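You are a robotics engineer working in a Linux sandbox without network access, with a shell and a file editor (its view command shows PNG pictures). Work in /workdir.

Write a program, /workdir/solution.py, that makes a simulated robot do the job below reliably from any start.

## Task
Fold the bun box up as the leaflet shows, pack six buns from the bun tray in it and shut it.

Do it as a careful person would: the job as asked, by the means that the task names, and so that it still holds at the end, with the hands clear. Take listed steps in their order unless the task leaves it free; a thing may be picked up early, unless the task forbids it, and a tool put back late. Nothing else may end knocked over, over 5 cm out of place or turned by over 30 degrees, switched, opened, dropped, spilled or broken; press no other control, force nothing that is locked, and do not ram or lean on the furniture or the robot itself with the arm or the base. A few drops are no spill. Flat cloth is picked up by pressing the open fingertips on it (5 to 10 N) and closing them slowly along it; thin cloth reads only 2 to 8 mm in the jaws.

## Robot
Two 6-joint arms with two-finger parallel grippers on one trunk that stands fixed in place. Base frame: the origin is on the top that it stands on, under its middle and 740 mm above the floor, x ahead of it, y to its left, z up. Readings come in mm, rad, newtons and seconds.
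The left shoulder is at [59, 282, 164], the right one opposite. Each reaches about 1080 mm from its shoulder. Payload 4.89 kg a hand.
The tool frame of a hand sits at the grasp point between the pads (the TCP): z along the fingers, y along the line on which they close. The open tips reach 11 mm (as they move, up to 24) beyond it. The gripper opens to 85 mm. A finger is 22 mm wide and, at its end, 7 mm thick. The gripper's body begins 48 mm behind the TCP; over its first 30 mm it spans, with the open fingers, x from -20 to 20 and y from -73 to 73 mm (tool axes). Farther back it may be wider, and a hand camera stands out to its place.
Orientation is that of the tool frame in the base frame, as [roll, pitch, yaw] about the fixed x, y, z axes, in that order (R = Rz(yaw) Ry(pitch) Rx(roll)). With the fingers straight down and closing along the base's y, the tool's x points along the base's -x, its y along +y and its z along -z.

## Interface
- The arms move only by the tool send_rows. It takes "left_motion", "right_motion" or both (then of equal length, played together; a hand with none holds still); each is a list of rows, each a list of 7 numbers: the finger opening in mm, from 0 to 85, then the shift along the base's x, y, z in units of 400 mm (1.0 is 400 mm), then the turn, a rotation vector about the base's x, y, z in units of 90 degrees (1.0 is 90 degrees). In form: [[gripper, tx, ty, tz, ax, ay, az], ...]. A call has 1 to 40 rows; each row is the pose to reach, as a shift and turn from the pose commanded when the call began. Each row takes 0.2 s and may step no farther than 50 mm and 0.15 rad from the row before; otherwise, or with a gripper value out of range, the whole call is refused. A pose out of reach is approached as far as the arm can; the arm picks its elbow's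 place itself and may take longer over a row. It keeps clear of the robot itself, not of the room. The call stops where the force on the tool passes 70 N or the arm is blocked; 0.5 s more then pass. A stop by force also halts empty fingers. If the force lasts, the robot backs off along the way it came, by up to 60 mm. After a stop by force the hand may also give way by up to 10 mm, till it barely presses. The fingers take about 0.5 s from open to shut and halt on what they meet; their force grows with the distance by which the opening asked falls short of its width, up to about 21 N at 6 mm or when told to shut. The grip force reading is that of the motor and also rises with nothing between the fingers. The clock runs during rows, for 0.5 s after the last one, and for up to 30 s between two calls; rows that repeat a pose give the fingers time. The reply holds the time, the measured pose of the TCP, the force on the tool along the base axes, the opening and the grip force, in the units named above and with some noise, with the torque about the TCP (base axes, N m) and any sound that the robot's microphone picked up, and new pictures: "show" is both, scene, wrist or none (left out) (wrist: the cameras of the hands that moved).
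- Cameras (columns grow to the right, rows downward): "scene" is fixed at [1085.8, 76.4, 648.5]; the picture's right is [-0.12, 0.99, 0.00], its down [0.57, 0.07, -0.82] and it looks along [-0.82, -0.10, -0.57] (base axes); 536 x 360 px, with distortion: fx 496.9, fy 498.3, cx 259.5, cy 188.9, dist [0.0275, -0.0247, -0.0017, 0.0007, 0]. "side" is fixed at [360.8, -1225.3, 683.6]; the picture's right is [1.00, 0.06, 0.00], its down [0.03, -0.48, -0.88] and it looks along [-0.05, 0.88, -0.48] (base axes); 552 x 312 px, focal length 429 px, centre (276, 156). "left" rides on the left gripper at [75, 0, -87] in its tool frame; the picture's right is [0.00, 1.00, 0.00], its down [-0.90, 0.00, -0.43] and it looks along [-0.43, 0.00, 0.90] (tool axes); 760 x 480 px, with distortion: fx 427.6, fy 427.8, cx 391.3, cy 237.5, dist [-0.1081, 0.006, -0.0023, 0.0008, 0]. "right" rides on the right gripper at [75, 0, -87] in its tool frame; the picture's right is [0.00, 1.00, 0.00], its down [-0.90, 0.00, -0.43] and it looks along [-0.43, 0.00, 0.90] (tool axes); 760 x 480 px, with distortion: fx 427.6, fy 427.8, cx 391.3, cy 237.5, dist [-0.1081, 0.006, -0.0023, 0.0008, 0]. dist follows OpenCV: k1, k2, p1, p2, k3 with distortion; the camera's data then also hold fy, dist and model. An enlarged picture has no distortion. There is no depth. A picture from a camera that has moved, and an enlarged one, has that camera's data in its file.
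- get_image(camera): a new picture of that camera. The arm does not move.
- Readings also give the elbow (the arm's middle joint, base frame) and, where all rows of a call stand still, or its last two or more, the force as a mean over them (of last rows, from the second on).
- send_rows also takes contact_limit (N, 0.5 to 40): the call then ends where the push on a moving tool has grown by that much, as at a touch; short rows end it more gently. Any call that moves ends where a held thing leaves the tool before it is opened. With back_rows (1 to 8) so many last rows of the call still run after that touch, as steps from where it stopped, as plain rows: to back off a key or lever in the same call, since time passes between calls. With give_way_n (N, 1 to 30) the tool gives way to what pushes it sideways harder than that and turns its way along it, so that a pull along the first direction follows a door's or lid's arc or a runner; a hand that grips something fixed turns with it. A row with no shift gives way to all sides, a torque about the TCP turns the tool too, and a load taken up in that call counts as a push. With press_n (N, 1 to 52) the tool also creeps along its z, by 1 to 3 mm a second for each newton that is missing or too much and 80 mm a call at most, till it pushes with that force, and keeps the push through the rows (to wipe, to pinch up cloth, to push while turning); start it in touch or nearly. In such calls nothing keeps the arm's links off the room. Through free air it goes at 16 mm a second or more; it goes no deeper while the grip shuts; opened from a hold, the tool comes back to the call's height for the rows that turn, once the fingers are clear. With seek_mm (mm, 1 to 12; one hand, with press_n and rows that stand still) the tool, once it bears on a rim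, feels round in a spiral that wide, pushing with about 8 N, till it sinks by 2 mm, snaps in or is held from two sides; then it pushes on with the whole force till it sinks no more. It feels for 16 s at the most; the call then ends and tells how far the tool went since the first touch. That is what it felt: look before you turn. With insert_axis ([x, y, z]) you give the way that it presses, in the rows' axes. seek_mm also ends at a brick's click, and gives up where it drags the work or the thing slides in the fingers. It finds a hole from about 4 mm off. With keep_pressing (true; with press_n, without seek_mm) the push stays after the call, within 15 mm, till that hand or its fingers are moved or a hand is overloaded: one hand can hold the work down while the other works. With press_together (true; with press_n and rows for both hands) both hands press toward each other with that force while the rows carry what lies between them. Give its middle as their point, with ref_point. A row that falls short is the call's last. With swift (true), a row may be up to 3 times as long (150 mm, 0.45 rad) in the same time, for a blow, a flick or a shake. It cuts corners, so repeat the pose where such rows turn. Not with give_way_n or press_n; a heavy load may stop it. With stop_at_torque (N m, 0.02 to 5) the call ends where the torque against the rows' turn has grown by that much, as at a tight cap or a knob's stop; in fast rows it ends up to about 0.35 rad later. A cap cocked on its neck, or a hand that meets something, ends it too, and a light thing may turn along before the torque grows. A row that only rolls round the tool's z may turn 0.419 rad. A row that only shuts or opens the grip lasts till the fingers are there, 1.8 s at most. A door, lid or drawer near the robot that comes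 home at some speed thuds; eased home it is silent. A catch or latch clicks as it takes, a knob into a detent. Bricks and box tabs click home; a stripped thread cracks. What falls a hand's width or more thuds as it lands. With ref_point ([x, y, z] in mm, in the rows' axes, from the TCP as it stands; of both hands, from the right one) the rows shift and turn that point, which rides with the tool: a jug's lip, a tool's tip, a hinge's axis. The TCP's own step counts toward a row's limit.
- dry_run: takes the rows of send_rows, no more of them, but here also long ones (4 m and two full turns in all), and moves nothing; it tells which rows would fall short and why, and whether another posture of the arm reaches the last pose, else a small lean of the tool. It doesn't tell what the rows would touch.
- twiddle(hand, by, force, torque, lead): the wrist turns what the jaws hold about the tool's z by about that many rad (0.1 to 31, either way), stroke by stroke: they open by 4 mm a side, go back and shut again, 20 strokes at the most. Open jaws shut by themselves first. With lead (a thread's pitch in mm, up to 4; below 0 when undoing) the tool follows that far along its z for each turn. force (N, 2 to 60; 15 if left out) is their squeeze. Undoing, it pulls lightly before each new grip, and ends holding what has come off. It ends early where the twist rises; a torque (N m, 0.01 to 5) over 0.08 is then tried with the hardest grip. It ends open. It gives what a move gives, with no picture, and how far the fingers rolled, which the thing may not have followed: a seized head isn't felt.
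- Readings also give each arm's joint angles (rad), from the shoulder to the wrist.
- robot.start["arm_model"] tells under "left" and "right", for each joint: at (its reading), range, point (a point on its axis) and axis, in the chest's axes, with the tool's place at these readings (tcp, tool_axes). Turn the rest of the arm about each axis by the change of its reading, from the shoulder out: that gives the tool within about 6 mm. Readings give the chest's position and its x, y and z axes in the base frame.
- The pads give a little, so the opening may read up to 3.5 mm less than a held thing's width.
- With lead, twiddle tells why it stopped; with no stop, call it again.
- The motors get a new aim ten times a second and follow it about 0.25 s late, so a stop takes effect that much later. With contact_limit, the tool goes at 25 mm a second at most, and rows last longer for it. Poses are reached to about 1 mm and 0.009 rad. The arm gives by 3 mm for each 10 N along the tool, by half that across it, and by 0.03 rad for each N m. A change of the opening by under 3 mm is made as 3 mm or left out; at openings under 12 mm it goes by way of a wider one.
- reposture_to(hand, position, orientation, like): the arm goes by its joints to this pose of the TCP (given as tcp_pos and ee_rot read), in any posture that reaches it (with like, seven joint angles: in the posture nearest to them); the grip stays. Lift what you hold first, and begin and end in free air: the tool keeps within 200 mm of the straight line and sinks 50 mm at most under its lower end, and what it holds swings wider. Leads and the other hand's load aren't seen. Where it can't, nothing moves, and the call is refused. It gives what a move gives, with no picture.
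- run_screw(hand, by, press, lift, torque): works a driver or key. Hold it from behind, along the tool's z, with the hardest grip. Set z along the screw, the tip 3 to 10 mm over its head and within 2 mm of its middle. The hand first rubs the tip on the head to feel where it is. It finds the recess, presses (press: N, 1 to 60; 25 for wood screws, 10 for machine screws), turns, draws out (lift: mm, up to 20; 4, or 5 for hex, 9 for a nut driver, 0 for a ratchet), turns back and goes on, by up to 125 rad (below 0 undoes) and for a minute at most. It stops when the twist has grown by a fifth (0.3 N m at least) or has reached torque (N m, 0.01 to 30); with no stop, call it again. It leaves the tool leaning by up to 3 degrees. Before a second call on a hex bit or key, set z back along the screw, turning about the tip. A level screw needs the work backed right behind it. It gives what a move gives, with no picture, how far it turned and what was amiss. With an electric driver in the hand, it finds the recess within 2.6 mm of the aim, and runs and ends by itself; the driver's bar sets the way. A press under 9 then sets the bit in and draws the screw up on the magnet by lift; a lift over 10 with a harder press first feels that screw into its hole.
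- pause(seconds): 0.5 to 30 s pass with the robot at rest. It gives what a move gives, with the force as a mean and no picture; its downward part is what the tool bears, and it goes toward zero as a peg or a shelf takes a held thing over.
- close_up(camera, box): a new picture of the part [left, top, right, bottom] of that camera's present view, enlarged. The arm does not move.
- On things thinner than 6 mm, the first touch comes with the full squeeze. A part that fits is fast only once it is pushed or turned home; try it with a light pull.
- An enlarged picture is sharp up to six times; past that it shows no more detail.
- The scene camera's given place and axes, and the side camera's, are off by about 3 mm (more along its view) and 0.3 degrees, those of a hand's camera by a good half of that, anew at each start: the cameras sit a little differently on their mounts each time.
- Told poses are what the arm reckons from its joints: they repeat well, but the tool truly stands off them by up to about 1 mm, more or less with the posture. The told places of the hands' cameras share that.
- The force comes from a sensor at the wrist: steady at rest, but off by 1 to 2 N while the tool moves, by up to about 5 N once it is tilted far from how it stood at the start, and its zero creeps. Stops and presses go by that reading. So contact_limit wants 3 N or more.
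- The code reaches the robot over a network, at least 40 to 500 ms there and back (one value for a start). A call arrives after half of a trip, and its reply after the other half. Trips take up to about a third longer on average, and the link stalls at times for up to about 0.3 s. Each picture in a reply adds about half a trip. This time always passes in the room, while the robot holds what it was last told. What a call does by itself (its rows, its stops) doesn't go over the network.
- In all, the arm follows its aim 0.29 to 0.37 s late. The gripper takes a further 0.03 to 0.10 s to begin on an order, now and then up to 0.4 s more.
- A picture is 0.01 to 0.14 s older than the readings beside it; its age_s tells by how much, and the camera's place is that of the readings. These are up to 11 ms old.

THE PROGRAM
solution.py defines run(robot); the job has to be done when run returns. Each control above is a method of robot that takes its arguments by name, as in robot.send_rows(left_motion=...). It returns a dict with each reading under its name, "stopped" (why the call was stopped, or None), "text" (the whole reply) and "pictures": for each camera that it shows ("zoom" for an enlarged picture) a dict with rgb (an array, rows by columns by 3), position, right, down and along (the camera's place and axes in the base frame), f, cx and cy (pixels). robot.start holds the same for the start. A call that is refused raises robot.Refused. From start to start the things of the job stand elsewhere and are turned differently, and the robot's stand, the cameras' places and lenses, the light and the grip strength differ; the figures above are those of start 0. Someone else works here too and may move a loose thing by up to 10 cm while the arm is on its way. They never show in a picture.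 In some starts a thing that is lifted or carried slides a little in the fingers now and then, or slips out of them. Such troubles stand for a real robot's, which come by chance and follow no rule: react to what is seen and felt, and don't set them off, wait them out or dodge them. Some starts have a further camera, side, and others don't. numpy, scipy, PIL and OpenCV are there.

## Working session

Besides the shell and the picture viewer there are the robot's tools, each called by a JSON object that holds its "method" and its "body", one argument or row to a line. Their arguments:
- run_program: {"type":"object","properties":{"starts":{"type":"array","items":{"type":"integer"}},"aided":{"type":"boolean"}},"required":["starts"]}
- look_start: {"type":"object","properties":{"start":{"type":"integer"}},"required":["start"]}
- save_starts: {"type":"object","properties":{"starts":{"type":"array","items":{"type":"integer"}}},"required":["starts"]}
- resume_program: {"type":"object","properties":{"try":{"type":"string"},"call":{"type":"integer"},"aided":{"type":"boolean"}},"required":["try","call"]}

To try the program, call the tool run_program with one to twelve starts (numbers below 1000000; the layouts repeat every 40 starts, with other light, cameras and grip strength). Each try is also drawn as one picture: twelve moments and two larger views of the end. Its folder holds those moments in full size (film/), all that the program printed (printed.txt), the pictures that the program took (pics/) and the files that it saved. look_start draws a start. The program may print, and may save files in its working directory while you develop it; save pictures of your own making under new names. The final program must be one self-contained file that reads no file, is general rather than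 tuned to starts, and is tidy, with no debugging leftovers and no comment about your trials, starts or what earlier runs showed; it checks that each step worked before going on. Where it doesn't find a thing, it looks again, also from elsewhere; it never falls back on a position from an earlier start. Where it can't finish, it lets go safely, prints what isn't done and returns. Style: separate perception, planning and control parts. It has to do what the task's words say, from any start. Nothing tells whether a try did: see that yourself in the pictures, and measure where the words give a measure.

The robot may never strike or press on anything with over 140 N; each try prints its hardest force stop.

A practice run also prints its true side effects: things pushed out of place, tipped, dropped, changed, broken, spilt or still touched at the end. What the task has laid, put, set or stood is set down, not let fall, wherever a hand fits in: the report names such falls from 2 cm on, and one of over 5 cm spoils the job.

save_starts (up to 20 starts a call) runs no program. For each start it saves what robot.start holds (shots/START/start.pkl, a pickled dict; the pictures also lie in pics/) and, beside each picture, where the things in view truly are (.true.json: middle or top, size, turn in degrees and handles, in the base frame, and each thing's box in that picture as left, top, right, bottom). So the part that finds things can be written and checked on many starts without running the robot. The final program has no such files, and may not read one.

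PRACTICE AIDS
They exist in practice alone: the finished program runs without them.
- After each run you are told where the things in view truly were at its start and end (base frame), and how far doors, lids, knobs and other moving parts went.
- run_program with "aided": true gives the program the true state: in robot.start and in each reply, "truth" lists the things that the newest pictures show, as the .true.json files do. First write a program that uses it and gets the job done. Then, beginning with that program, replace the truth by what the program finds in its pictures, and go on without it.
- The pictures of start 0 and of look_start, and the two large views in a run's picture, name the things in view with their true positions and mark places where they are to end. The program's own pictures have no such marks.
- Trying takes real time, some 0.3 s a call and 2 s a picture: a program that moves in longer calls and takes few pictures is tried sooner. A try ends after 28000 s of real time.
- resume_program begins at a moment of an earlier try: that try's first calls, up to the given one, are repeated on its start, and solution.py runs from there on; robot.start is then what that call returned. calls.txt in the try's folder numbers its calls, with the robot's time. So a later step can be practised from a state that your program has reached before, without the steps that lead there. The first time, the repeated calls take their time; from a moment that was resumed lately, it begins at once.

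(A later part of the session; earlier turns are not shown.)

```bash
cd /workdir && ./sum 067 | cut -c1-220 | head -120
```

```text
== start440 [606|1248|2048] END LEAF@19 rwL >l lwR rbeR >l rfeR >l lbeR >l lfeL frR rwiL >l flR >l lwiR >l baR@385 >l buLx6@421 >l liR@537 LEAF@577
== start445 [667|1335|2259] END LEAF@21 rwL >l lwR >l rfeL >l rbeL >l lfeL >l lbeR >l frR >l flR lwiR >l rwiR [right wing has not stayed.]@397 rwiR >l baR@442 >r buRx6@478 >r liR@598 LEAF@640
== start447 [571|1244|1975] END LEAF@19 rwL >l lwR rfeL lbeR lfeR >l rbeL frR rwiL >l lwiR >l flR >l baR@348 >l buLx6@386 >l liL@504 LEAF@544
== start449 [162|291|584] END [no hand can take leaflet.]x7@15 [there is no room for next step.]x5@137 [Giving up: there is no room for next step]@157
== start450 [706|2102|4101] END rwL >r lwR rbeL >l lbeR >l rfeL >l lfeR frR flL >r lwiL rwiR >r baR@354 buLx5@383 [left hand: stopped in row 10 (left hand): held thing left tool; commanded pose is now meas]@560 buLx2@599
== start451 [595|1253|2039] END LEAF@19 rwL >l lwR >l lbeR >l rfeL >l rbeL >l lfeR frR flL >r lwiL >r rwiR >r baR@392 buLx6@417 liR@523 LEAF@568
== start452 [589|1167|1927] END LEAF@21 rwL >l lwR >l rfeR rbeL >l lbeR >l lfeR >l frR flL >r lwiL rwiR >r baL@372 buLx5@393 >l buR@495 liL@519 LEAF@562
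== start454 [583|1246|2013] END LEAF@19 rwL >l lwR rbeL lbeR >l rfeL >l lfeR frR flL >r rwiR >r lwiL >r baR@365 buLx2@388 [a finger came down on something.]@411 buLx5@426 liR@513 LEAF@556
== start455 [641|1446|2345] END >l rwL >l lwR >l rfeL >l rbeL >l lfeL >l lbeR >l frR flR >l lwiR >l rwiR >l baR@403 >r buRx2@443 [right hand: stopped in row 4 (right hand): held thing left tool; commanded pose is now mea
== start456 [634|1391|2190] END LEAF@21 rwL >l lwR >l lbeR rfeL >l lfeR >l rbeL >l frR lwiR >l flR >l rwiR [DRY left hand would fall short: row 27, 28, 29 (row 27: arm would meet other arm; short by]@358 >l baR@397 [DRY 
== start459 [614|1152|1854] END LEAF@19 rwL >l lwR >l rfeR rbeL >l lfeL >l lbeR frL rwiL >l flR >l lwiR >l baR@368 >l buLx5@406 [jaws did not get bun.]@480 buLx2@495 >l liR@547 LEAF@587
== start464 [584|1162|1902] END LEAF@19 rwL >l lwR rbeL >l rfeR >l lfeL >l lbeR frL rwiL flR lwiR >l baR@358 >l buLx5@394 buR@478 >l liL@516 LEAF@557
```

```bash
cd /workdir && ./lg 067_start449 0 170 | cut -c1-220 | tail -90
```

```text
15 Trying again: no hand can take the leaflet.
17 travel l 3 [739.5 -56.8 315.9] F [0.0,0.3,0.4] g 85.3 0.0 
19 travel r 3 [290.1 -354.7 309.5] F [0.8,-0.6,0.5] g 85.3 0.0 
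22 glances l 5 [642.8 -15. 342.] F [0.5,0.9,0.3] g 85.3 0.0 
23 glances r 4 [233. -265.2 334.8] F [0.8,-0.7,-0.6] g 85.3 0.0 
26 glances l 5 [552.2 24.5 430.1] F [0.7,2.1,1.8] g 85.3 0.1 
27 glances r 5 [179.5 -181.5 423.2] F [0.6,-0.8,0.9] g 85.3 0.0 
30 LEAFLET [-174.6 167.9 43.] 0.5 7.1s
32 travel l 14 [739.2 -56.3 317.3] F [0.1,0.1,0.3] g 85.3 0.1 
34 travel r 13 [290.3 -355. 310.] F [-0.2,-0.8,0.1] g 85.3 0.1 
34 Trying again: no hand can take the leaflet.
36 travel l 3 [739.8 -57.2 316.3] F [0.1,0.1,-0.1] g 85.3 0.0 
38 travel r 3 [289.5 -354. 310.1] F [0.0,-0.6,-0.3] g 85.3 0.0 
41 glances l 5 [642.2 -15.1 341.8] F [1.2,0.8,0.7] g 85.3 0.0 
42 glances r 4 [233. -265.5 333.6] F [1.1,-0.1,0.6] g 85.3 0.0 
45 glances l 5 [551.8 24.2 430.] F [0.6,1.7,2.1] g 85.3 0.0 
46 glances r 5 [180. -181.5 423.5] F [0.0,-0.7,0.3] g 85.3 0.0 
49 LEAFLET [-173.5 168. 42.6] 0.5 3.6s
51 travel l 14 [739.7 -56.9 317.] F [0.1,0.2,0.4] g 85.3 0.0 
53 travel r 13 [289.4 -353.8 310.5] F [1.1,-0.3,0.1] g 85.3 0.0 
53 Trying again: no hand can take the leaflet.
55 travel l 3 [739.7 -56.9 317.] F [0.1,-0.1,0.3] g 85.3 0.0 
57 travel r 3 [290. -354.4 309.3] F [1.5,-0.8,0.5] g 85.3 0.1 
60 glances l 5 [643. -14.3 341.6] F [1.0,0.9,0.9] g 85.3 0.0 
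61 glances r 4 [233.1 -265.4 333.8] F [-0.2,-0.7,0.9] g 85.3 0.0 
64 glances l 5 [551.9 24.2 430.5] F [0.9,2.0,1.8] g 85.3 0.1 
65 glances r 5 [179.7 -182.1 423.8] F [0.3,-1.0,-0.2] g 85.3 0.0 
68 LEAFLET [-173.4 168.3 43.] 0.5 3.1s
70 travel l 14 [739.8 -56.5 316.7] F [-0.1,0.1,0.1] g 85.3 0.1 
72 travel r 13 [289.3 -353.6 309.9] F [-0.1,-0.4,0.8] g 85.3 0.1 
72 Trying again: no hand can take the leaflet.
74 travel l 3 [738.9 -57.3 316.4] F [0.0,-0.2,0.2] g 85.3 0.0 
76 travel r 3 [290.3 -354.9 309.3] F [0.1,-1.0,0.8] g 85.3 0.1 
79 glances l 5 [643.3 -14.8 341.3] F [1.0,1.0,0.6] g 85.3 0.0 
80 glances r 4 [233.1 -265.4 333.9] F [0.6,-0.5,0.9] g 85.3 0.0 
83 glances l 4 [551.5 24.3 430.9] F [0.5,1.9,1.8] g 85.3 0.0 
84 glances r 5 [179.8 -181.3 423.9] F [-0.4,0.1,0.1] g 85.3 0.1 
87 LEAFLET [-174.5 168.1 42.6] 0.5 5.8s
89 travel l 14 [739.5 -56.4 316.7] F [0.0,-0.1,0.3] g 85.3 0.0 
91 travel r 13 [289.3 -354.1 309.9] F [0.3,0.2,0.6] g 85.3 0.0 
91 Trying again: no hand can take the leaflet.
93 travel l 3 [740. -57.3 316.8] F [-0.2,-0.3,0.2] g 85.3 0.1 
95 travel r 3 [290. -354.6 308.8] F [-0.2,-0.7,0.4] g 85.3 0.0 
98 glances l 5 [642.6 -14.4 341.2] F [0.7,1.1,0.6] g 85.3 0.0 
99 glances r 4 [233.1 -265.2 334.8] F [0.2,-0.6,-0.1] g 85.3 0.0 
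102 glances l 5 [551. 24.4 430.9] F [1.0,2.2,2.2] g 85.3 0.1 
103 glances r 5 [179.7 -181.7 423.1] F [-0.1,-0.3,0.7] g 85.3 0.1 
106 LEAFLET [-173. 169.6 43.] 0.5 6.7s
108 travel l 14 [740. -56.7 316.6] F [0.4,-0.4,0.2] g 85.3 0.0 
110 travel r 13 [290. -354.2 310.1] F [0.5,-1.6,1.0] g 85.3 0.0 
110 Trying again: no hand can take the leaflet.
112 travel l 3 [739.9 -56.8 316.5] F [0.2,-0.3,0.3] g 85.3 0.1 
114 travel r 3 [289. -354.9 309.2] F [-0.1,-0.4,1.2] g 85.3 0.1 
117 glances l 5 [643.1 -15.5 341.1] F [0.7,0.8,0.2] g 85.3 0.1 
118 glances r 4 [233.9 -265. 334.7] F [0.4,-0.5,0.4] g 85.3 0.1 
121 glances l 5 [551.1 24.8 430.7] F [0.4,1.4,1.9] g 85.3 0.1 
122 glances r 5 [179.2 -181.6 423.8] F [-0.2,-0.6,0.3] g 85.3 0.1 
125 LEAFLET [-174.2 167.5 42.1] 0.5 5.9s
127 travel l 14 [739.6 -56.5 317.1] F [-0.2,-0.1,0.1] g 85.3 0.2 
129 travel r 13 [289.7 -353.9 309.6] F [0.6,-0.8,1.4] g 85.3 0.2 
129 Trying again: no hand can take the leaflet.
132 look29 fit [83.2 -159.1 51.3] share 0.90 sd 11.3 0.5s {}
134 travel r 19 [-44.3 -7.1 239.9] F [0.3,0.5,-0.5] g 85.3 0.1 
137 look30 fit [84.1 -156.7 50.6] share 0.79 sd 2.8 0.4s {}
137 PLANNED 0 [] cost 0 20s
137 Trying again: there is no room for the next step.
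138 grip r 3 [-46.2 -6.7 239.9] F [0.5,0.5,-0.1] g 85.3 0.3 
141 look31 fit [84.1 -156.8 50.6] share 0.79 sd 2.8 0.1s {}
141 PLANNED 0 [] cost 0 6s
141 Trying again: there is no room for the next step.
142 grip r 3 [-46.2 -6.7 239.9] F [0.5,0.2,0.0] g 85.3 0.0 
145 look32 fit [84.1 -156.7 50.6] share 0.79 sd 2.8 0.1s {}
145 PLANNED 0 [] cost 0 7s
145 Trying again: there is no room for the next step.
146 grip r 3 [-46.2 -6.7 239.9] F [0.8,0.7,-0.2] g 85.3 0.1 
149 look33 fit [84.2 -156.8 50.6] share 0.78 sd 2.8 0.1s {}
149 PLANNED 0 [] cost 0 7s
149 Trying again: there is no room for the next step.
150 grip r 3 [-46.2 -6.6 239.9] F [0.8,0.7,0.1] g 85.3 0.0 
153 look34 fit [84.2 -156.7 50.6] share 0.79 sd 2.8 0.1s {}
153 PLANNED 0 [] cost 0 7s
153 Trying again: there is no room for the next step.
154 grip r 3 [-46.2 -6.7 239.9] F [0.6,0.6,0.0] g 85.3 0.1 
157 look35 fit [84.2 -156.9 50.6] share 0.79 sd 2.8 0.1s {}
157 PLANNED 0 [] cost 0 7s
157 Giving up: there is no room for the next step. Not done: left wall,right wall,left front ear,left back ear,right front ear,right back ear,front,left wing,right wing,flap,back,buns,lid.
158 grip r 3 [-46.2 -6.6 239.9] F [0.4,0.6,0.0] g 85.3 0.1 
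160 travel l 3 [738.9 -45.6 317.] F [0.0,-0.6,-0.4] g 85.3 0.1 
162 travel r 19 [292.7 -349.3 309.6] F [1.4,-0.3,0.1] g 85.3 0.0 
162 END
```

```bash
cd /workdir && ./lg 067_start449 0 16 | cut -c1-220; ls tries 2>/dev/null | tail -3; ls; grep -n "leaflet" src/60_job.py | head -80
```

```text
3 glances l 5 [495. 335.1 341.8] F [0.4,0.4,0.8] g 85.3 0.0 
4 glances r 4 [434.6 -140.5 333.9] F [0.6,-1.4,0.4] g 85.3 0.1 
7 glances l 5 [406.7 289.1 429.7] F [0.6,2.3,1.4] g 85.3 0.0 
8 glances r 4 [335.8 -131.1 423.9] F [-1.1,-0.6,0.3] g 85.3 0.2 
11 look4 fit [82.1 -157.8 51.4] share 0.93 sd 1.9 0.5s {}
11 TRAY [398. 94. 158.] [88. 86. 83. 85. 87. 86.] None None
11 LEAFLET [-174.1 167.9 42.6] 0.5 14.5s
11 EDGE [307.8 -306.3 45.1] 208.9 12.3s
11 PLANNED 0 [] cost 0 41s
13 travel l 14 [739.5 -56.8 317.9] F [-0.2,0.1,0.5] g 85.3 0.0 
15 travel r 13 [289.5 -354.2 309.4] F [0.2,-1.0,0.1] g 85.3 0.0 
15 Trying again: no hand can take the leaflet.
__pycache__
dev
last
lg
mk
mkd
pics
runs
shots
solution.py
src
start0
sum
tmp
60:        """Finds the blank, the tray and its buns, the leaflet and the table's edge."""
65:            leaflet, match = search_leaflet(views[2:], spots_near(beyond, 500, 300, 60))
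67:            edge, clear_by = search_table_edge(views, leaflet, on_table)
70:                self.room = Room(edge, leaflet, tray, list(to_world(tray, TRAY_PLACES)), self.caution)
72:        raise Trouble('the box, the tray and the leaflet are not all to be seen')
107:    def find_leaflet(self):
110:            leaflet, match = search_leaflet(views[2:], spots_near(self.room.leaflet, 180, 140, 35))
112:                self.room = self.room.having(leaflet=leaflet)
114:        raise Trouble('the leaflet is not to be seen')
172:    def reach_for_leaflet(self, goal):
173:        """Brings a hand over the leaflet's edge. Gives the hand and its grip."""
174:        for hand, grip in plan_leaflet_grips(self.room, self.things(self.room.board), goal, self.tried):
175:            poses = [pose for spot in (self.room.leaflet, goal) for pose in zip(*placed(spot, grip.poses))]
179:        raise NoRoom('no hand can take the leaflet')
181:    def slide_leaflet(self, goal):
182:        """Takes the leaflet by its edge and slides it to a spot."""
183:        start = self.room.leaflet
187:        self.room.keep_within(self.room.having(leaflet=goal))
188:        hand, grip = self.reach_for_leaflet(goal)
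193:            self.tried['leaflet', grip.slant] += 1
195:        self.room = self.room.having(leaflet=goal)
196:        self.find_leaflet()
197:        if apart(self.room.leaflet, goal) > 40:
198:            raise Trouble('the leaflet has not come along')
230:        """Plans the rest of the job. The leaflet is slid aside only if there is no room otherwise."""
233:            goal, gain = leaflet_aside(self.room)
234:            if gain > 8 and leaflet_distance(goal, to_world(self.spot, box_points(self.folds))).min() > 0:
236:                self.persist(lambda: self.slide_leaflet(goal), self.find_leaflet)
470:        if self.room.leaflet is not self.room.home:
471:            self.persist(lambda: self.slide_leaflet(self.room.home), self.find_leaflet)
```

```bash
cd /workdir && cat src/60_job.py
```

```text
# ---------------------------------------------------------------- the job: looking and getting about

GLANCES = ((26, 50), (58, 50), (40, 300), (58, -150))  # a hand's tilt, and the x that it looks toward
LID_SHAPES = [dict(zip(('back', 'lid', 'flap'), angles)) for angles in (  # from shut to open
    (89, 92, 88), (87, 78, 88), (68, 55, 62), (50, 50, 54), (44, 9, 54), (28, 6, 52))]


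def glance(hand, pose, tilt, x):
    """The pose in which a hand looks toward the robot's middle, its wrist staying where it is."""
    wrist = pose.p - WRIST_TO_TCP * pose.R[:, 2]
    way = unit((vec(x, 100 * SIDE[hand], 0) - wrist) * (1, 1, 0))
    z = way * sin(tilt) + DOWN * cos(tilt)
    return Pose(wrist + WRIST_TO_TCP * z, tool_axes(z, np.cross(z, way)), pose.gap)


def apart(one, two):
    """How far a thing's outer parts move from one spot to the other."""
    return norm(one[:2] - two[:2]) + 3 * abs(wrap(one[2] - two[2]))


class Bench:
    """What is known of the things on the table, and the looks and moves that keep it known."""

    def __init__(self, robot):
        self.arms, self.caution, self.random = Arms(robot), Caution(), np.random.default_rng(0)
        self.rest, self.tried = dict(self.arms.aim), Counter()
        self.room, self.spot, self.folds, self.filled = None, None, {}, set()
        self.spills = []  # where the hands were when a bun slipped out

    def things(self, but=None):
        packed = [bun_capsule(to_world(self.spot, Pack.PLACES[i])) for i in self.filled]
        return join(self.room.things(but), lying(self.spot, box_capsules(self.folds)), *packed)

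    def travel(self, goals, holding=False, coming=()):
        """Takes each hand to the first of its poses. A hand without any makes way."""
        for _ in range(6):
            try:
                for hand, poses in plan_travel(self.room, self.things(), self.arms.aim, goals, coming,
                                               self.random):
                    self.arms.fly(hand, poses, holding=holding and hand in goals, asking=True)
                return
            except Blocked as blocked:
                self.caution.learn(blocked)
        raise NoRoom('the controller refuses every way')

    def go_to_rest(self):
        self.travel({hand: stack([hover(pose, 290)]) for hand, pose in self.rest.items()})

    def glances(self):
        """From where they rest, the hands look toward the robot. Gives all the views so far."""
        views = self.arms.views(HANDS)
        for count, (tilt, x) in enumerate(GLANCES):
            for hand in HANDS:
                self.arms.fly(hand, [glance(hand, self.rest[hand], tilt, x)])
            views += self.arms.views(HANDS)
            if count:
                yield views + self.arms.views(['scene'])

    def survey(self):
        """Finds the blank, the tray and its buns, the leaflet and the table's edge."""
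        for views, lead in zip(self.glances(), (30, 30, 5)):
            box = fit_box(views, search_box(views, {}), {}, {})
            tray, buns = search_tray(views)
            beyond = vec(*to_world(box.spot, 400 * Y)[:2], box.spot[2])
            leaflet, match = search_leaflet(views[2:], spots_near(beyond, 500, 300, 60))
            on_table = np.vstack([to_world(box.spot, [0 * UP]), to_world(tray, TRAY_PLACES), 0 * UP])
            edge, clear_by = search_table_edge(views, leaflet, on_table)
            if box.share > 0.5 and np.median(buns) > 0.4 and match > 0.3 and clear_by > lead:
                self.spot = box.spot
                self.room = Room(edge, leaflet, tray, list(to_world(tray, TRAY_PLACES)), self.caution)
                return
        raise Trouble('the box, the tray and the leaflet are not all to be seen')

    def looks_at(self, point):
        """Views of a point from above, by one hand after the other."""
        for hand, pose in plan_looks(self.room, self.things(), self.arms.aim, point):
            try:
                self.travel({hand: stack([pose])})
            except NoRoom:
                continue
            yield self.arms.views([hand, other(hand), 'scene'])

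    def fit(self, views, shapes):
        """The best fit of the box in one of these shapes; where it was, or else farther off."""
        def fitted(spot, folds):
            return fit_box(views, spot, folds, {name: 8 if name in LID_SHAPES[0] else 3 for name in folds})

        fits = [fitted(self.spot, folds) for folds in shapes]
        if max(fit.share for fit in fits) < 0.65:
            fits += [fitted(search_box(views, folds, self.spot[:2]), folds) for folds in shapes]
        return max(fits, key=lambda fit: fit.share)

    def find_box(self, *shapes, anywhere=False):
        """Looks where the box is now; `anywhere` lets the hands go for a better view.

        Without that, a coarse view is enough if it shows the box where it is known to be.
        """
        for views in itertools.chain([self.arms.views()], self.looks_at(self.spot) if anywhere else ()):
            fit = self.fit(views, shapes or [self.folds])
            if fit.share > 0.45 and fit.error < 4.5:
                self.spot = fit.spot
                return views, fit
            if not anywhere and fit.share > 0.55 and apart(fit.spot, self.spot) < min(2 * fit.error, 22):
                return views, fit
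        raise Trouble('the box does not look as it should')

    def find_leaflet(self):
        self.go_to_rest()
        for views in self.glances():
            leaflet, match = search_leaflet(views[2:], spots_near(self.room.leaflet, 180, 140, 35))
            if match > 0.35:
                self.room = self.room.having(leaflet=leaflet)
                return
        raise Trouble('the leaflet is not to be seen')

    def places(self):
        return to_world(self.spot, Pack.PLACES)

    def take_stock(self):
        """Looks whether the packed buns are in their places, and finds all the others anew."""
        loose, last = [], [self.room.tray, *self.spills][-1]
        search = [*self.spills[::-1], *(last + 170 * heading(self.random.uniform(0, 90) + np.arange(0, 360, 90)))]
        for count, point in enumerate([self.spot, self.room.tray, *search]):
            for views in itertools.islice(self.looks_at(point), 1):
                if count == 0:
                    self.spot = self.fit(views, [self.folds]).spot
                    self.filled = {i for i in self.filled if shows_bun(views[0], self.places()[i]) > -0.3}
                known = loose + [self.places()[i] for i in self.filled]
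                loose += [bun for bun in find_buns(views[0], self.spot, [point] * (count > 1))
                          if all(norm(bun - at) > 25 for at in known)]
            if len(loose) + len(self.filled) >= len(Pack.PLACES):
                break
        self.room = self.room.having(buns=loose, tray=follow_tray(self.room.tray, self.room.buns, loose))

    def carry(self, hand, grip, path):
        """Slides the box along a path of spots."""
        spots = np.vstack([path[:1], path, path[-1:]])
        spots[:, 2] = np.unwrap(spots[:, 2], period=360)
        spots = np.vstack([(spots[:-2] + 2 * spots[1:-1] + spots[2:]) / 4, spots[-1:]])
        self.travel({hand: stack([placed(self.spot, rows_of(grip.poses, 0)), *zip(*placed(spots, grip.down))])},
                    coming=[lying(spot, box_capsules(self.folds)) for spot in spots])
        self.find_box()
        if apart(self.spot, path[0]) > 30:
            raise Trouble('the box has been moved')
        (self.drag if isinstance(grip, Drag) else self.tow)(hand, grip, spots)
        self.find_box(anywhere=True)

    def tow(self, hand, grip, spots):
        worker = Worker(self.arms, hand, self.spot)
        worker.pinch(grip)
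        if self.arms.move(hand, [placed(spot, grip.down)._replace(gap=0) for spot in spots[1:]], 15,
                          contact_limit=15):
            raise Blocked('the box has caught on something')
        worker.let_go(grip)
        self.spot = spots[-1]

    def drag(self, hand, grip, spots):
        """The blank lags behind the fingers, so it is drawn on in strokes."""
        for _ in range(4 + len(spots) // 2):
            nearest = np.argmin(norm(spots[:, :2] - self.spot[:2]))
            way = (spots[min(nearest + 4, len(spots) - 1)] - self.spot) * (1, 1, 0)
            if norm(way) < 5:
                return
            stroke = way + unit(way) * min(0.4 * norm(way), 15)
            Worker(self.arms, hand, self.spot).lower(shifted(grip.down, 4 * UP))
            self.arms.press(hand, 11)
            self.arms.move(hand, [shifted(self.arms.aim[hand], stroke)], 12, press_n=11)
            self.arms.lift(hand, grip.poses.p[0, 2])
            self.spot = self.spot + 0.7 * stroke
            self.find_box()

    def reach_for_leaflet(self, goal):
        """Brings a hand over the leaflet's edge. Gives the hand and its grip."""
        for hand, grip in plan_leaflet_grips(self.room, self.things(self.room.board), goal, self.tried):
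            poses = [pose for spot in (self.room.leaflet, goal) for pose in zip(*placed(spot, grip.poses))]
            with suppress(NoRoom):
                self.travel({hand: stack(poses)})
                return hand, grip
        raise NoRoom('no hand can take the leaflet')

    def slide_leaflet(self, goal):
        """Takes the leaflet by its edge and slides it to a spot."""
        start = self.room.leaflet
        if apart(start, goal) < 30:
            return
        self.go_to_rest()
        self.room.keep_within(self.room.having(leaflet=goal))
        hand, grip = self.reach_for_leaflet(goal)
        try:
            self.arms.try_out(hand, [placed(start, grip.down), placed(goal, grip.down)])
            Worker(self.arms, hand, start).slide_edge(grip, goal)
        except Trouble:
            self.tried['leaflet', grip.slant] += 1
            raise
        self.room = self.room.having(leaflet=goal)
        self.find_leaflet()
        if apart(self.room.leaflet, goal) > 40:
            raise Trouble('the leaflet has not come along')


# ---------------------------------------------------------------- the job: its steps

STAGES = [[f'{side} wall' for side in SIDES],
          [f'{side} {end} ear' for side in SIDES for end in ENDS], ['front'],
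          [f'{side} wing' for side in SIDES] + ['flap'], ['back']]
SKILLS = {Swing: Worker.swing, EarPush: Worker.turn_ear, FrontSwing: Worker.lock_front,
          BackSwing: Worker.raise_back}
MOST_TRIES = 7  # at one step


class Job(Bench):
    def __init__(self, robot):
        super().__init__(robot)
        self.done, self.plan, self.may_slide = [], [], True

    def bun_grips(self, bun):
        return plan_bun_grips(self.room, self.things(bun), bun, self.arms.aim)

    def stages(self):
        """The tasks that are left."""
        stages = [[Task(name, HANDS) for name in stage if name not in self.done] for stage in STAGES]
        if len(self.filled) < len(Pack.PLACES):
            reach = {tuple(self.bun_grips(bun)) for bun in self.room.buns}
            if not any(reach):
                raise Trouble('no bun is within reach')
            stages.append([Task('bun', hands) for hands in sorted(reach) if hands])
        return tuple(tuple(stage) for stage in [*stages, [Task('lid', HANDS)]] if stage)

    def make_plan(self):
        """Plans the rest of the job. The leaflet is slid aside only if there is no room otherwise."""
        plan = Planner(self.room, self.tried, self.random).plan(State(self.spot, self.folds, self.stages()))
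        if self.may_slide and (not plan or plan[-1].then.stages):
            goal, gain = leaflet_aside(self.room)
            if gain > 8 and leaflet_distance(goal, to_world(self.spot, box_points(self.folds))).min() > 0:
                self.may_slide = False
                self.persist(lambda: self.slide_leaflet(goal), self.find_leaflet)
                return self.make_plan()
        if not plan and 'back' in self.done and self.hand_over():
            return self.make_plan()
        if not plan:
            raise NoRoom('there is no room for the next step')
        return plan

    def get_ready(self):
        """Gives the way to do the next step, once the box lies where the hands can do it."""
        stages = self.stages()
        while self.plan and without(stages, self.plan[0].choice.step.name, self.plan[0].choice.hand) == stages:
            del self.plan[0]
        for _ in range(5):
            self.plan = self.plan or self.make_plan()
            carries, choice, then = self.plan[0]
            self.plan[0] = Turn([], choice, then)
            for carry in carries:
                if apart(self.spot, carry.path[0]) < 25:
                    self.carry(*carry)
            if apart(self.spot, choice.spot) < 40 and still_fits(self.room, self.spot, choice, self.random):
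                return choice
            self.plan = []
        raise Trouble('the box does not go where it is needed')

    def hover_over(self, choice, goals, shapes=()):
        """Brings the hands to their places, and makes sure that the box is still under them.

        Gives a worker for each hand, and the folds that the box shows.
        """
        self.travel(goals)
        before = self.spot
        fit = self.find_box(*shapes)[1]
        if apart(before, self.spot) > 25 or not still_fits(self.room, self.spot, choice, self.random):
            raise Trouble('the box has been moved')
        return *(Worker(self.arms, hand, self.spot) for hand in goals), fit.folds

    def confirm(self, step):
        """Makes sure that the box has the shape that the step was to give it."""
        views, _ = self.find_box(step.after, self.folds, anywhere=True)
        for views in itertools.chain([views], self.looks_at(self.spot)):
            rather = shows_rather(views, self.spot, step.after, self.folds)
            if abs(rather) > 0.3:
                break
        if rather < 0.1:
            raise Trouble(f'the {step.name} has not stayed')
        self.folds = step.after
        self.done.append(step.name)

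    def fold(self, choice):
        work, hold, name = choice.work, choice.hold, choice.step.name
        again = type(work) in (Swing, FrontSwing) and any(name == step for step, _ in self.tried)
        worker, holder, folds = self.hover_over(
            choice, {choice.hand: placed(self.spot, work.poses), other(choice.hand): placed(self.spot, hold.poses)},
            [{**self.folds, name: angle} for angle in (0, 8, 16, 26, 38, 50) if again])
        work.ajar = folds.get(name, 0) * again
        holder.hold(hold, work.holding)
        worker.try_out(work)
        SKILLS[type(work)](worker, work)
        worker.leave(work)
        holder.let_go(hold)
        self.confirm(choice.step)

    def take_bun(self, hand, bun, then):
        """Grips a loose bun. Gives the pose in which it did."""
        poses = self.bun_grips(bun)[hand]
        self.travel({hand: stack([*zip(*poses), *zip(*then)])})
        found = [each for each in find_buns(*self.arms.views([hand]), self.spot, [bun]) if norm(each - bun) < 20]
        if not found:
            raise Trouble('the bun has been moved')
        grip = shifted(rows_of(poses, 1), found[0] - bun)
        if Arm(hand, grip).own_margin() < 4:
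            raise Blocked('the bun lies too near the arm')
        if self.arms.ease_down(hand, grip, 24):
            raise Trouble('a finger came down on something')
        self.arms.grip(hand, BUN_GRIP)
        if not self.arms.holds(hand):
            raise Trouble('the jaws did not get the bun')
        self.room.buns = [each for each in self.room.buns if each is not bun]
        return grip._replace(gap=BUN_GRIP)

    def set_bun_down(self, hand, pose):
        self.arms.ease_down(hand, pose, 15)
        self.arms.grip(hand, BUN_GRIP + 10)
        self.arms.lift(hand, 130)

    @contextmanager
    def bringing(self, hand, grip, down):
        """Brings the bun in the jaws over a pose. If anything goes wrong, it is put back."""
        try:
            self.arms.lift(hand, 100, holding=True)
            self.travel({hand: stack([hover(down, 105), down])}, holding=True)
            yield
            if not self.arms.holds(hand):
                raise Trouble('the bun has slipped out')
        except Trouble:
            if self.arms.holds(hand):
                self.travel({hand: stack([hover(grip, 105), grip])})
                self.set_bun_down(hand, grip)
            else:
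                self.spills.append(self.arms.aim[hand].p)
            raise

    def pack(self, choice):
        """Takes the loose bun that lies nearest to the box and sets it down on a free place in it."""
        hand, place = choice.hand, min(set(range(len(Pack.PLACES))) - self.filled)
        bun = min((bun for bun in self.room.buns if hand in self.bun_grips(bun)),
                  key=lambda bun: norm(bun[:2] - self.spot[:2]))
        down = around_bun(Pack.PLACES[place], choice.work.R)._replace(gap=BUN_GRIP)
        grip = self.take_bun(hand, bun, placed(self.spot, choice.work.poses))
        with self.bringing(hand, grip, placed(self.spot, down)):
            before = self.spot
            self.find_box()
            if apart(before, self.spot) > 25:
                raise Trouble('the box has been moved')
        self.set_bun_down(hand, placed(self.spot, down))
        self.filled.add(place)

    def hand_over(self):
        """Moves a bun that one hand alone can take to a free place on the tray, where both can."""
        free = [place for place in to_world(self.room.tray, TRAY_PLACES)
                if all(norm(place - bun) > 75 for bun in self.room.buns)]
        for bun, place in itertools.product(self.room.buns, free):
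            here, there = self.bun_grips(bun), self.bun_grips(place)
            if len(here) == 1 and len(there) == 2:
                hand, = here
                down = rows_of(there[hand], 1)._replace(gap=BUN_GRIP)
                with self.bringing(hand, self.take_bun(hand, bun, there[hand]), down):
                    pass
                self.set_bun_down(hand, down)
                self.room.buns.append(place)
                return True
        return False

    def check_packed(self):
        self.take_stock()
        if len(self.filled) < len(Pack.PLACES):
            raise Trouble('not all the buns lie in their places')
        self.done.append('buns')

    def shut(self, choice):
        work, hold, hand = choice.work, choice.hold, choice.hand
        laid = {**self.folds, 'back': 90, 'lid': 70}
        waiting, route = plan_waiting(
            self.room, join(self.room.things(), lying(self.spot, box_capsules(laid))), other(hand),
            placed(self.spot, rows_of(hold.poses, 0)),
            swept(hand, placed(self.spot, work.poses)),
            Arm(hand, placed(self.spot, work.laying(160))).body, self.random)
        worker, stop, _ = self.hover_over(choice, {hand: placed(self.spot, work.poses),
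                                                   other(hand): stack([waiting])})
        worker.try_out(work)
        worker.lay_lid(work)
        self.arms.fly(stop.hand, route)
        stop.back_up(hold, worker, work)
        worker.tuck_flap(work)
        worker.press_lid(work)
        stop.move([hold.at(20)], 8)
        stop.leave(hold)
        self.arms.lift(hand, HOVER)
        self.spot = self.spot + worker.offset * (1, 1, 0)
        self.find_lid()
        if 'lid' not in self.done:
            raise Trouble('the lid has not stayed shut')

    def find_lid(self):
        """Looks how far the lid stands open, and notes it as done if it is shut."""
        fit = self.find_box(*({**self.folds, **shape} for shape in LID_SHAPES), anywhere=True)[1]
        self.folds = {**self.folds, **{name: fit.folds[name] for name in LID_SHAPES[0]}}
        if self.folds['back'] + self.folds['lid'] > 174:
            self.done.append('lid')

    def next_step(self):
        if 'lid' in self.done:
            return None
        if len(self.filled) == len(Pack.PLACES) and 'buns' not in self.done:
            return self.check_packed()
        choice = self.get_ready()
        try:
            {'bun': self.pack, 'lid': self.shut}.get(choice.step.name, self.fold)(choice)
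        except Trouble:
            self.tried[choice.step.name, choice.step.works.index(choice.work)] += 1
            raise

    def let_go(self):
        """Opens the jaws a little and lifts the hands, the higher one first."""
        for hand in sorted(HANDS, key=lambda hand: -self.arms.aim[hand].p[2]):
            self.arms.settle(hand)
            pose = self.arms.measured(hand)
            if pose.p[2] < 260:
                with suppress(Blocked):
                    if pose.gap > 0.5:
                        self.arms.grip(hand, min(85, pose.gap + 12))
                    if pose.p[2] < 120:
                        self.arms.lift(hand, 130)

    def look_again(self):
        """Finds out how things stand after a step that went wrong."""
        self.plan = []
        if 'buns' in self.done:
            self.find_lid()
        elif 'back' in self.done:
            self.find_box(anywhere=True)
            self.take_stock()
        else:
            self.find_box(anywhere=True)

    def persist(self, action, recover):
        """Does something, and tries again while that goes wrong."""
        for count in range(MOST_TRIES):
            try:
                if count:
                    self.let_go()
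                    recover()
                return action()
            except Trouble as trouble:
                if count == MOST_TRIES - 1:
                    raise
                print(f'Trying again: {trouble}.')
                if isinstance(trouble, Blocked):
                    self.caution.learn(trouble)
                elif isinstance(trouble, NoRoom):
                    self.caution.relax(0.5)

    def work(self):
        if not self.room:
            self.survey()
        while 'lid' not in self.done:
            self.persist(self.next_step, self.look_again)
            if self.caution.is_raised() and self.plan and self.plan[-1].then.stages:
                self.plan = []
            self.caution.relax()

    def tidy_up(self):
        self.let_go()
        if self.room.leaflet is not self.room.home:
            self.persist(lambda: self.slide_leaflet(self.room.home), self.find_leaflet)
        self.go_to_rest()


def run(robot):
    job = Job(robot)
    try:
        job.work()
    except Trouble as trouble:
        missing = [name for name in [*sum(STAGES, []), 'buns', 'lid'] if name not in job.done]
        print(f'Giving up: {trouble}. Not done: {", ".join(missing)}.')
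    try:
        if job.room:
            job.tidy_up()
    except Trouble as trouble:
        print(f'Not tidied up: {trouble}.')
```

```bash
cd /workdir && cat src/44_plan.py
```

```text
# ---------------------------------------------------------------- planning: where the box goes

Task = namedtuple('Task', 'name hands')
State = namedtuple('State', 'spot folds stages')  # within a stage, the tasks may come in any order
Choice = namedtuple('Choice', 'cost step spot hand work hold')
Carry = namedtuple('Carry', 'hand grip path')
Turn = namedtuple('Turn', 'carries choice then')

STEADY = [(0, -10, 0), (0, 50, 0)]  # the box's weight bears between these points


def tight(margin):
    """The cost of a narrow margin."""
    return 4 * np.maximum(20 - margin, 0)


def rows_of(pose, index):
    return Pose(*(field[index] for field in pose))


def arm_rows(arm, index):
    return Capsules(arm.body.a[index], arm.body.b[index], arm.body.r)


def each_placed(spots, pose):
    """Like placed, but with poses of their own for each spot."""
    M = yaw_matrix(spots[:, 2])[:, None]
    return Pose(dot(M, pose.p[..., None, :]) + (spots * (1, 1, 0))[:, None], M @ pose.R, pose.gap)


def work_margin(room, spots, hand, work):
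    """The margin of one arm that goes one way, with the box at each of the spots."""
    margin = room.support(spots, work.bears) - 12
    if work.touch:
        finger, edge = (room.support(spots, [point]) for point in work.touch)
        margin = np.minimum(margin, 4 * np.maximum(finger - 4, -8 - np.maximum(finger, edge)))
    for part in (slice(2), slice(2, None)):
        open_ = np.flatnonzero(margin > 0)
        if len(open_):
            arm = Arm(hand, placed(spots[open_], rows_of(work.poses, part)))
            margin[open_] = np.minimum(margin[open_], room.arm_margin(arm).min(1))
    return margin


def with_holds(room, step, hand, spots, options, spare, random, tries=2500):
    """Pairs options (spot, work, margin) with ways for the other hand to hold the box."""
    s, w, margin = options
    each = max(1, tries // len(s))
    o, h = np.array([(i, k) for i in range(len(s))
                     for k in random.permutation(step.pairs[w[i]])[:each]], int).reshape(-1, 2).T
    holder = Arm(other(hand), each_placed(spots[s[o]], rows_of(step.holding, h)))
    bears = np.array([hold.bears[0] for hold in step.holds])[h, None]
    margin = np.minimum.reduce([margin[o], room.arm_margin(holder).min(1),
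                                room.support(spots[s[o]], bears) - 25])
    worker = Arm(hand, each_placed(spots[s], stack([step.works[k].poses for k in w])))
    first = step.works[0].alone
    for i, j in [(first, 0)] + [(i, -1) for i in range(first, worker.roll.shape[1])]:
        left = np.flatnonzero(margin > spare)
        apart = room.caution.between(arm_rows(worker, (o[left], i)), arm_rows(holder, (left, j)))
        margin[left] = np.minimum(margin[left], apart)
    return [(s[o[k]], w[o[k]], margin[k], step.holds[h[k]]) for k in np.flatnonzero(margin > spare)]


def choose(room, step, hand, spots, costs, spare, random):
    """The cheapest way for a hand to do a step with the box at one of the spots, or None."""
    place = room.box_margin(spots, step.points)
    usable = np.flatnonzero(place > spare - 5)
    options = [(s, w, margin, None) for w, work in enumerate(step.works) if len(usable)
               for s, margin in zip(usable, work_margin(room, spots[usable], hand, work))
               if margin > spare]
    if options and step.holds:
        columns = [np.array(column) for column in list(zip(*options))[:3]]
        options = with_holds(room, step, hand, spots, columns, spare, random)
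    choices = []
    for s, w, margin, hold in options:
        cost = costs[s] + step.works[w].cost + tight(min(margin, place[s] + 10))
        if hold:
            cost += hold.cost + step.works[w].beside(hold) / 2
        choices.append(Choice(cost, step, spots[s], hand, step.works[w], hold))
    return cheapest(choices)


def cheapest(choices):
    return min(filter(None, choices), key=lambda choice: choice.cost, default=None)


class Moves:
    """The spots that the box can be slid to from where it lies, and the way to each."""

    CELL = vec(25, 25, 5)

    def __init__(self, room, spot, folds):
        self.room, self.grips = room, grips_of(folds)
        turns = np.arange(-36, 36) if folds else [0]
        cells = np.stack(np.meshgrid(np.arange(-20, 21), np.arange(-20, 21), turns), -1).reshape(-1, 3)
        spots, home = spot + cells * self.CELL, ~cells.any(1)
        margin = np.minimum(room.support(spots, STEADY) - 40, 700 - norm(spots[:, :2]))
        points, on_table = box_points(folds), margin > -20
        margin[on_table] = np.minimum(margin[on_table],
                                      in_parts(lambda part: room.box_margin(part, points), spots[on_table]))
        keep = (margin > min(0, margin[home][0] - 1)) | home
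        self.spots, self.margin = spots[keep], np.maximum(margin[keep], 1)
        self.links = self.link(cells[keep])
        self.costs = np.where(home[keep], 0, np.inf)
        self.near = np.isfinite(self.spread(self.costs, self.margin)[0])
        self.legs = {}

    def link(self, cells):
        """The pairs of neighbouring cells, and how far they lie apart."""
        cells = cells - cells.min(0) + 1
        number = np.full(cells.max(0) + 2, -1)
        number[tuple(cells.T)] = np.arange(len(cells))
        if number.shape[2] > 3:
            number[..., 0], number[..., -1] = number[..., -2], number[..., 1]
        links = []
        for way in itertools.product((-1, 0, 1), repeat=3):
            ahead = number[tuple((cells + way).T)]
            there = np.flatnonzero(ahead >= 0)
            links.append((there, ahead[there], 0 * there + norm(self.CELL * way * (1, 1, 3)) / 4))
        return [np.concatenate(column) for column in zip(*links)]

    def spread(self, costs, margin):
        """The least cost of each spot from starts with these costs, and the spot before it."""
        one, two, length = self.links
        free, starts, count = margin[two] > 0, np.flatnonzero(np.isfinite(costs)), len(costs)
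        weights = np.r_[length[free] * (1 + tight(margin[two[free]]) / 40), costs[starts] + 100]
        graph = csr_matrix((weights, (np.r_[one[free], 0 * starts + count], np.r_[two[free], starts])),
                           (count + 1,) * 2)
        return [found[:count] for found in dijkstra(graph, indices=count, return_predecessors=True)]

    def arm_margin(self, hand, poses, which):
        return in_parts(lambda spots: self.room.arm_margin(Arm(hand, placed(spots, poses))), self.spots[which])

    def extend(self, leans):
        """Adds the spots that one more leg reaches, with a grip that leans so. Gives the new ones."""
        before, legs = self.costs.copy(), dict(self.legs)
        taken = np.flatnonzero(np.isfinite(before))
        for hand, grip in itertools.product(HANDS, self.grips):
            if grip.lean not in leans:
                continue
            starts, margin = before + grip.cost, self.margin * self.near
            starts[taken[self.arm_margin(hand, grip.poses, taken).min(1) < 0]] = np.inf
            if np.isinf(starts).all():
                continue
            margin[self.near] = np.minimum(margin[self.near], self.arm_margin(hand, grip.down, self.near))
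            costs, previous = self.spread(starts, margin)
            better = np.flatnonzero(costs < self.costs)
            self.costs[better] = costs[better]
            self.legs.update(dict.fromkeys(better, (hand, grip, previous, legs)))
        new = np.flatnonzero(np.isinf(before) & np.isfinite(self.costs))
        return new[np.argsort(self.costs[new])]

    def samples(self, random, best):
        """Batches of ever costlier spots, for as long as they may beat the best choice so far."""
        for leans in ([0], [0, -25, 25], [0, -25, 25]):
            order = self.extend(leans)
            order = order[random.random(len(order)) < 250 / np.arange(1, len(order) + 1) ** 0.8]
            for part in np.array_split(order, 1 + len(order) // 150):
                if len(part) and not (best() and best().cost < self.costs[part[0]] + 40):
                    yield part
            if best():
                return

    def carries(self, spot):
        found, legs, index = [], self.legs, norm(self.spots - spot).argmin()
        while index in legs:
            hand, grip, previous, legs = legs[index]
            path = [index]
            while previous[path[0]] < len(previous):
                path.insert(0, previous[path[0]])
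            found, index = [Carry(hand, grip, self.spots[path])] + found, path[0]
        return found


def without(stages, name, hand):
    """The stages that are left once a hand has done all it can of the tasks of this name."""
    first = tuple(task for task in stages[0] if task.name != name or hand not in task.hands)
    return (first,) * bool(first) + stages[1:]


def cell_of(spot):
    return round(spot[0]), round(spot[1]), round(spot[2]) % 360


class Planner:
    """Finds the order of the tasks, the spot and the hands for each, and the carries between them."""

    def __init__(self, room, tried, random):
        self.room, self.tried, self.random = room, tried, random
        self.dead_ends = set()

    def options(self, state):
        """Each step that may come next, with a hand to do it."""
        steps = {name: make_step(name, state.folds) for name in dict(state.stages[0])}
        for name, step in steps.items():
            for i, work in enumerate(step.works):
                work.cost += 30 * self.tried[name, i]
        return [(steps[name], hand) for name, hand in
                sorted({(task.name, hand) for task in state.stages[0] for hand in task.hands})]

    def best_at(self, state, options, spots, costs, spare):
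        choices = []
        for step, hand in options:
            left = without(state.stages, step.name, hand)
            allowed = [(left, cell_of(spot)) not in self.dead_ends for spot in spots]
            choices.append(choose(self.room, step, hand, spots[allowed], costs[allowed], spare, self.random))
        return cheapest(choices)

    def next_turn(self, state):
        """The cheapest turn from a state. If there is none, notes a dead end."""
        options, carries = self.options(state), []
        best = self.best_at(state, options, state.spot[None], vec(0), 0)
        if not best or best.cost > 120:
            moves = Moves(self.room, state.spot, state.folds)
            for part in moves.samples(self.random, lambda: best):
                choice = self.best_at(state, options, moves.spots[part], moves.costs[part], 5)
                if choice and (not best or choice.cost < best.cost):
                    best, carries = choice, moves.carries(choice.spot)
            if not best:
                self.dead_ends |= {(state.stages, cell_of(spot))
                                   for spot in moves.spots[np.isfinite(moves.costs)]}
                return None
        return Turn(carries, best, State(best.spot, best.step.after,
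                                         without(state.stages, best.step.name, best.hand)))

    def plan(self, start):
        """The turns that do the whole job; where there is no room for that, as many as there is for."""
        turns, longest, setbacks = [], [], 0
        while setbacks < 8:
            state = turns[-1].then if turns else start
            if not state.stages:
                break
            if following := self.next_turn(state):
                turns = turns + [following]
                longest = max(longest, turns, key=len)
            else:
                turns, setbacks = turns[:-1], setbacks + (1 if turns else 4)
        return longest if setbacks >= 8 else turns


def still_fits(room, spot, choice, random):
    step = choice.step.only(choice.work, choice.hold)
    return bool(choose(room, step, choice.hand, spot[None], [0], -5, random))


def leaflet_aside(room):
    """Where the leaflet leaves the nearer shoulder free to swing, and by how much more it then can."""
    hand = min(HANDS, key=lambda hand: norm(SHOULDER[hand][:2] - room.leaflet[:2]))
    away = -np.sign(to_local(room.leaflet, SHOULDER[hand])[0]) * heading(room.leaflet[2])
    spots = [room.leaflet + shift * away for shift in (60, 85, 110, 135, 160)]
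    gains = [np.ptp(room.having(leaflet=spot).swings[hand]) - np.ptp(room.swings[hand]) for spot in spots]
    enough = next(spot for spot, gain in zip(spots, gains) if gain > max(gains) - 3)
    return enough + 20 * away, max(gains)


def plan_leaflet_grips(room, things, goal, tried):
    """Hands and grips with which to slide the leaflet to a goal, the best first."""
    options, rooms = [], (room, room.having(leaflet=goal))
    for hand, slant in itertools.product(HANDS, (-45, -35, -20, 0, 20, 35, 45)):
        grips = [LeafletGrip(slant, *way)
                 for way in itertools.product(range(-195, 196, 15), (0, 10, 17, 24, 31), (1, -1))]
        poses = stack([grip.poses for grip in grips])
        margins = np.minimum(*(each.arm_margin(Arm(hand, placed(each.leaflet, poses)), things).min(1)
                               for each in rooms))
        costs = np.where(margins > -10, tight(margins + 5) + [grip.cost for grip in grips], np.inf)
        options.append((costs.min() + 20 * tried['leaflet', slant], hand, grips[costs.argmin()]))
    return [option[1:] for option in sorted(options, key=lambda option: option[0]) if option[0] < np.inf]


def plan_bun_grips(room, things, bun, now):
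    """For each hand that can take a bun, its best poses over and round it. They lean only if they must."""
    grips, floor = {}, TRAY_FLOOR * room.on_tray(bun)
    for leans in ([0], [-7, 7], [-14, 14]):
        Rs = [tool_axes(leaning(heading(yaw + 90), lean), heading(yaw))
              for lean in leans for yaw in range(0, 360, 15)]
        poses = [around_bun(bun, R, floor)._replace(gap=gap) for R in Rs for gap in (70, 60)]
        both = stack([stack([hover(pose, 125), pose]) for pose in poses])
        for hand in HANDS:
            arm = Arm(hand, both)
            margin = room.arm_margin(arm, things).min(1)
            costs = tight(margin) - 2 * both.gap[:, 1] + abs(arm.roll[:, 1] - Arm(hand, now[hand]).roll) / 10
            if margin.max() > 0:
                grips[hand] = rows_of(both, np.where(margin > 0, costs, np.inf).argmin())
        if grips:
            break
    return grips


def plan_looks(room, things, now, point):
    """Hands and poses from which a hand's camera looks down on a point, the best first."""
    options = []
    for hand in HANDS:
        Rs = [tool_axes(DOWN, heading(yaw)) for yaw in range(0, 360, 30)]
        aside = [(distance, distance * heading(way)) for distance in (0, 60, 120, 180)
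                 for way in range(0, 360, 45 if distance else 360)]
        poses = stack([Pose(vec(*point[:2], 240 + distance / 2) + shift + 45 * R[:, 0], R, 85)
                       for distance, shift in aside for R in Rs])
        arm = Arm(hand, poses)
        costs = (np.repeat([distance for distance, _ in aside], len(Rs)) + norm(poses.p - now[hand].p) / 10
                 + abs(arm.roll - stance_of(hand, now[hand])[5]) / 6)
        costs[room.arm_margin(arm, things) < 15] = np.inf
        options += [(costs[i], hand, rows_of(poses, i)) for i in np.argsort(costs)[:1] if costs[i] < np.inf]
    return [option[1:] for option in sorted(options, key=lambda option: option[0])]
```

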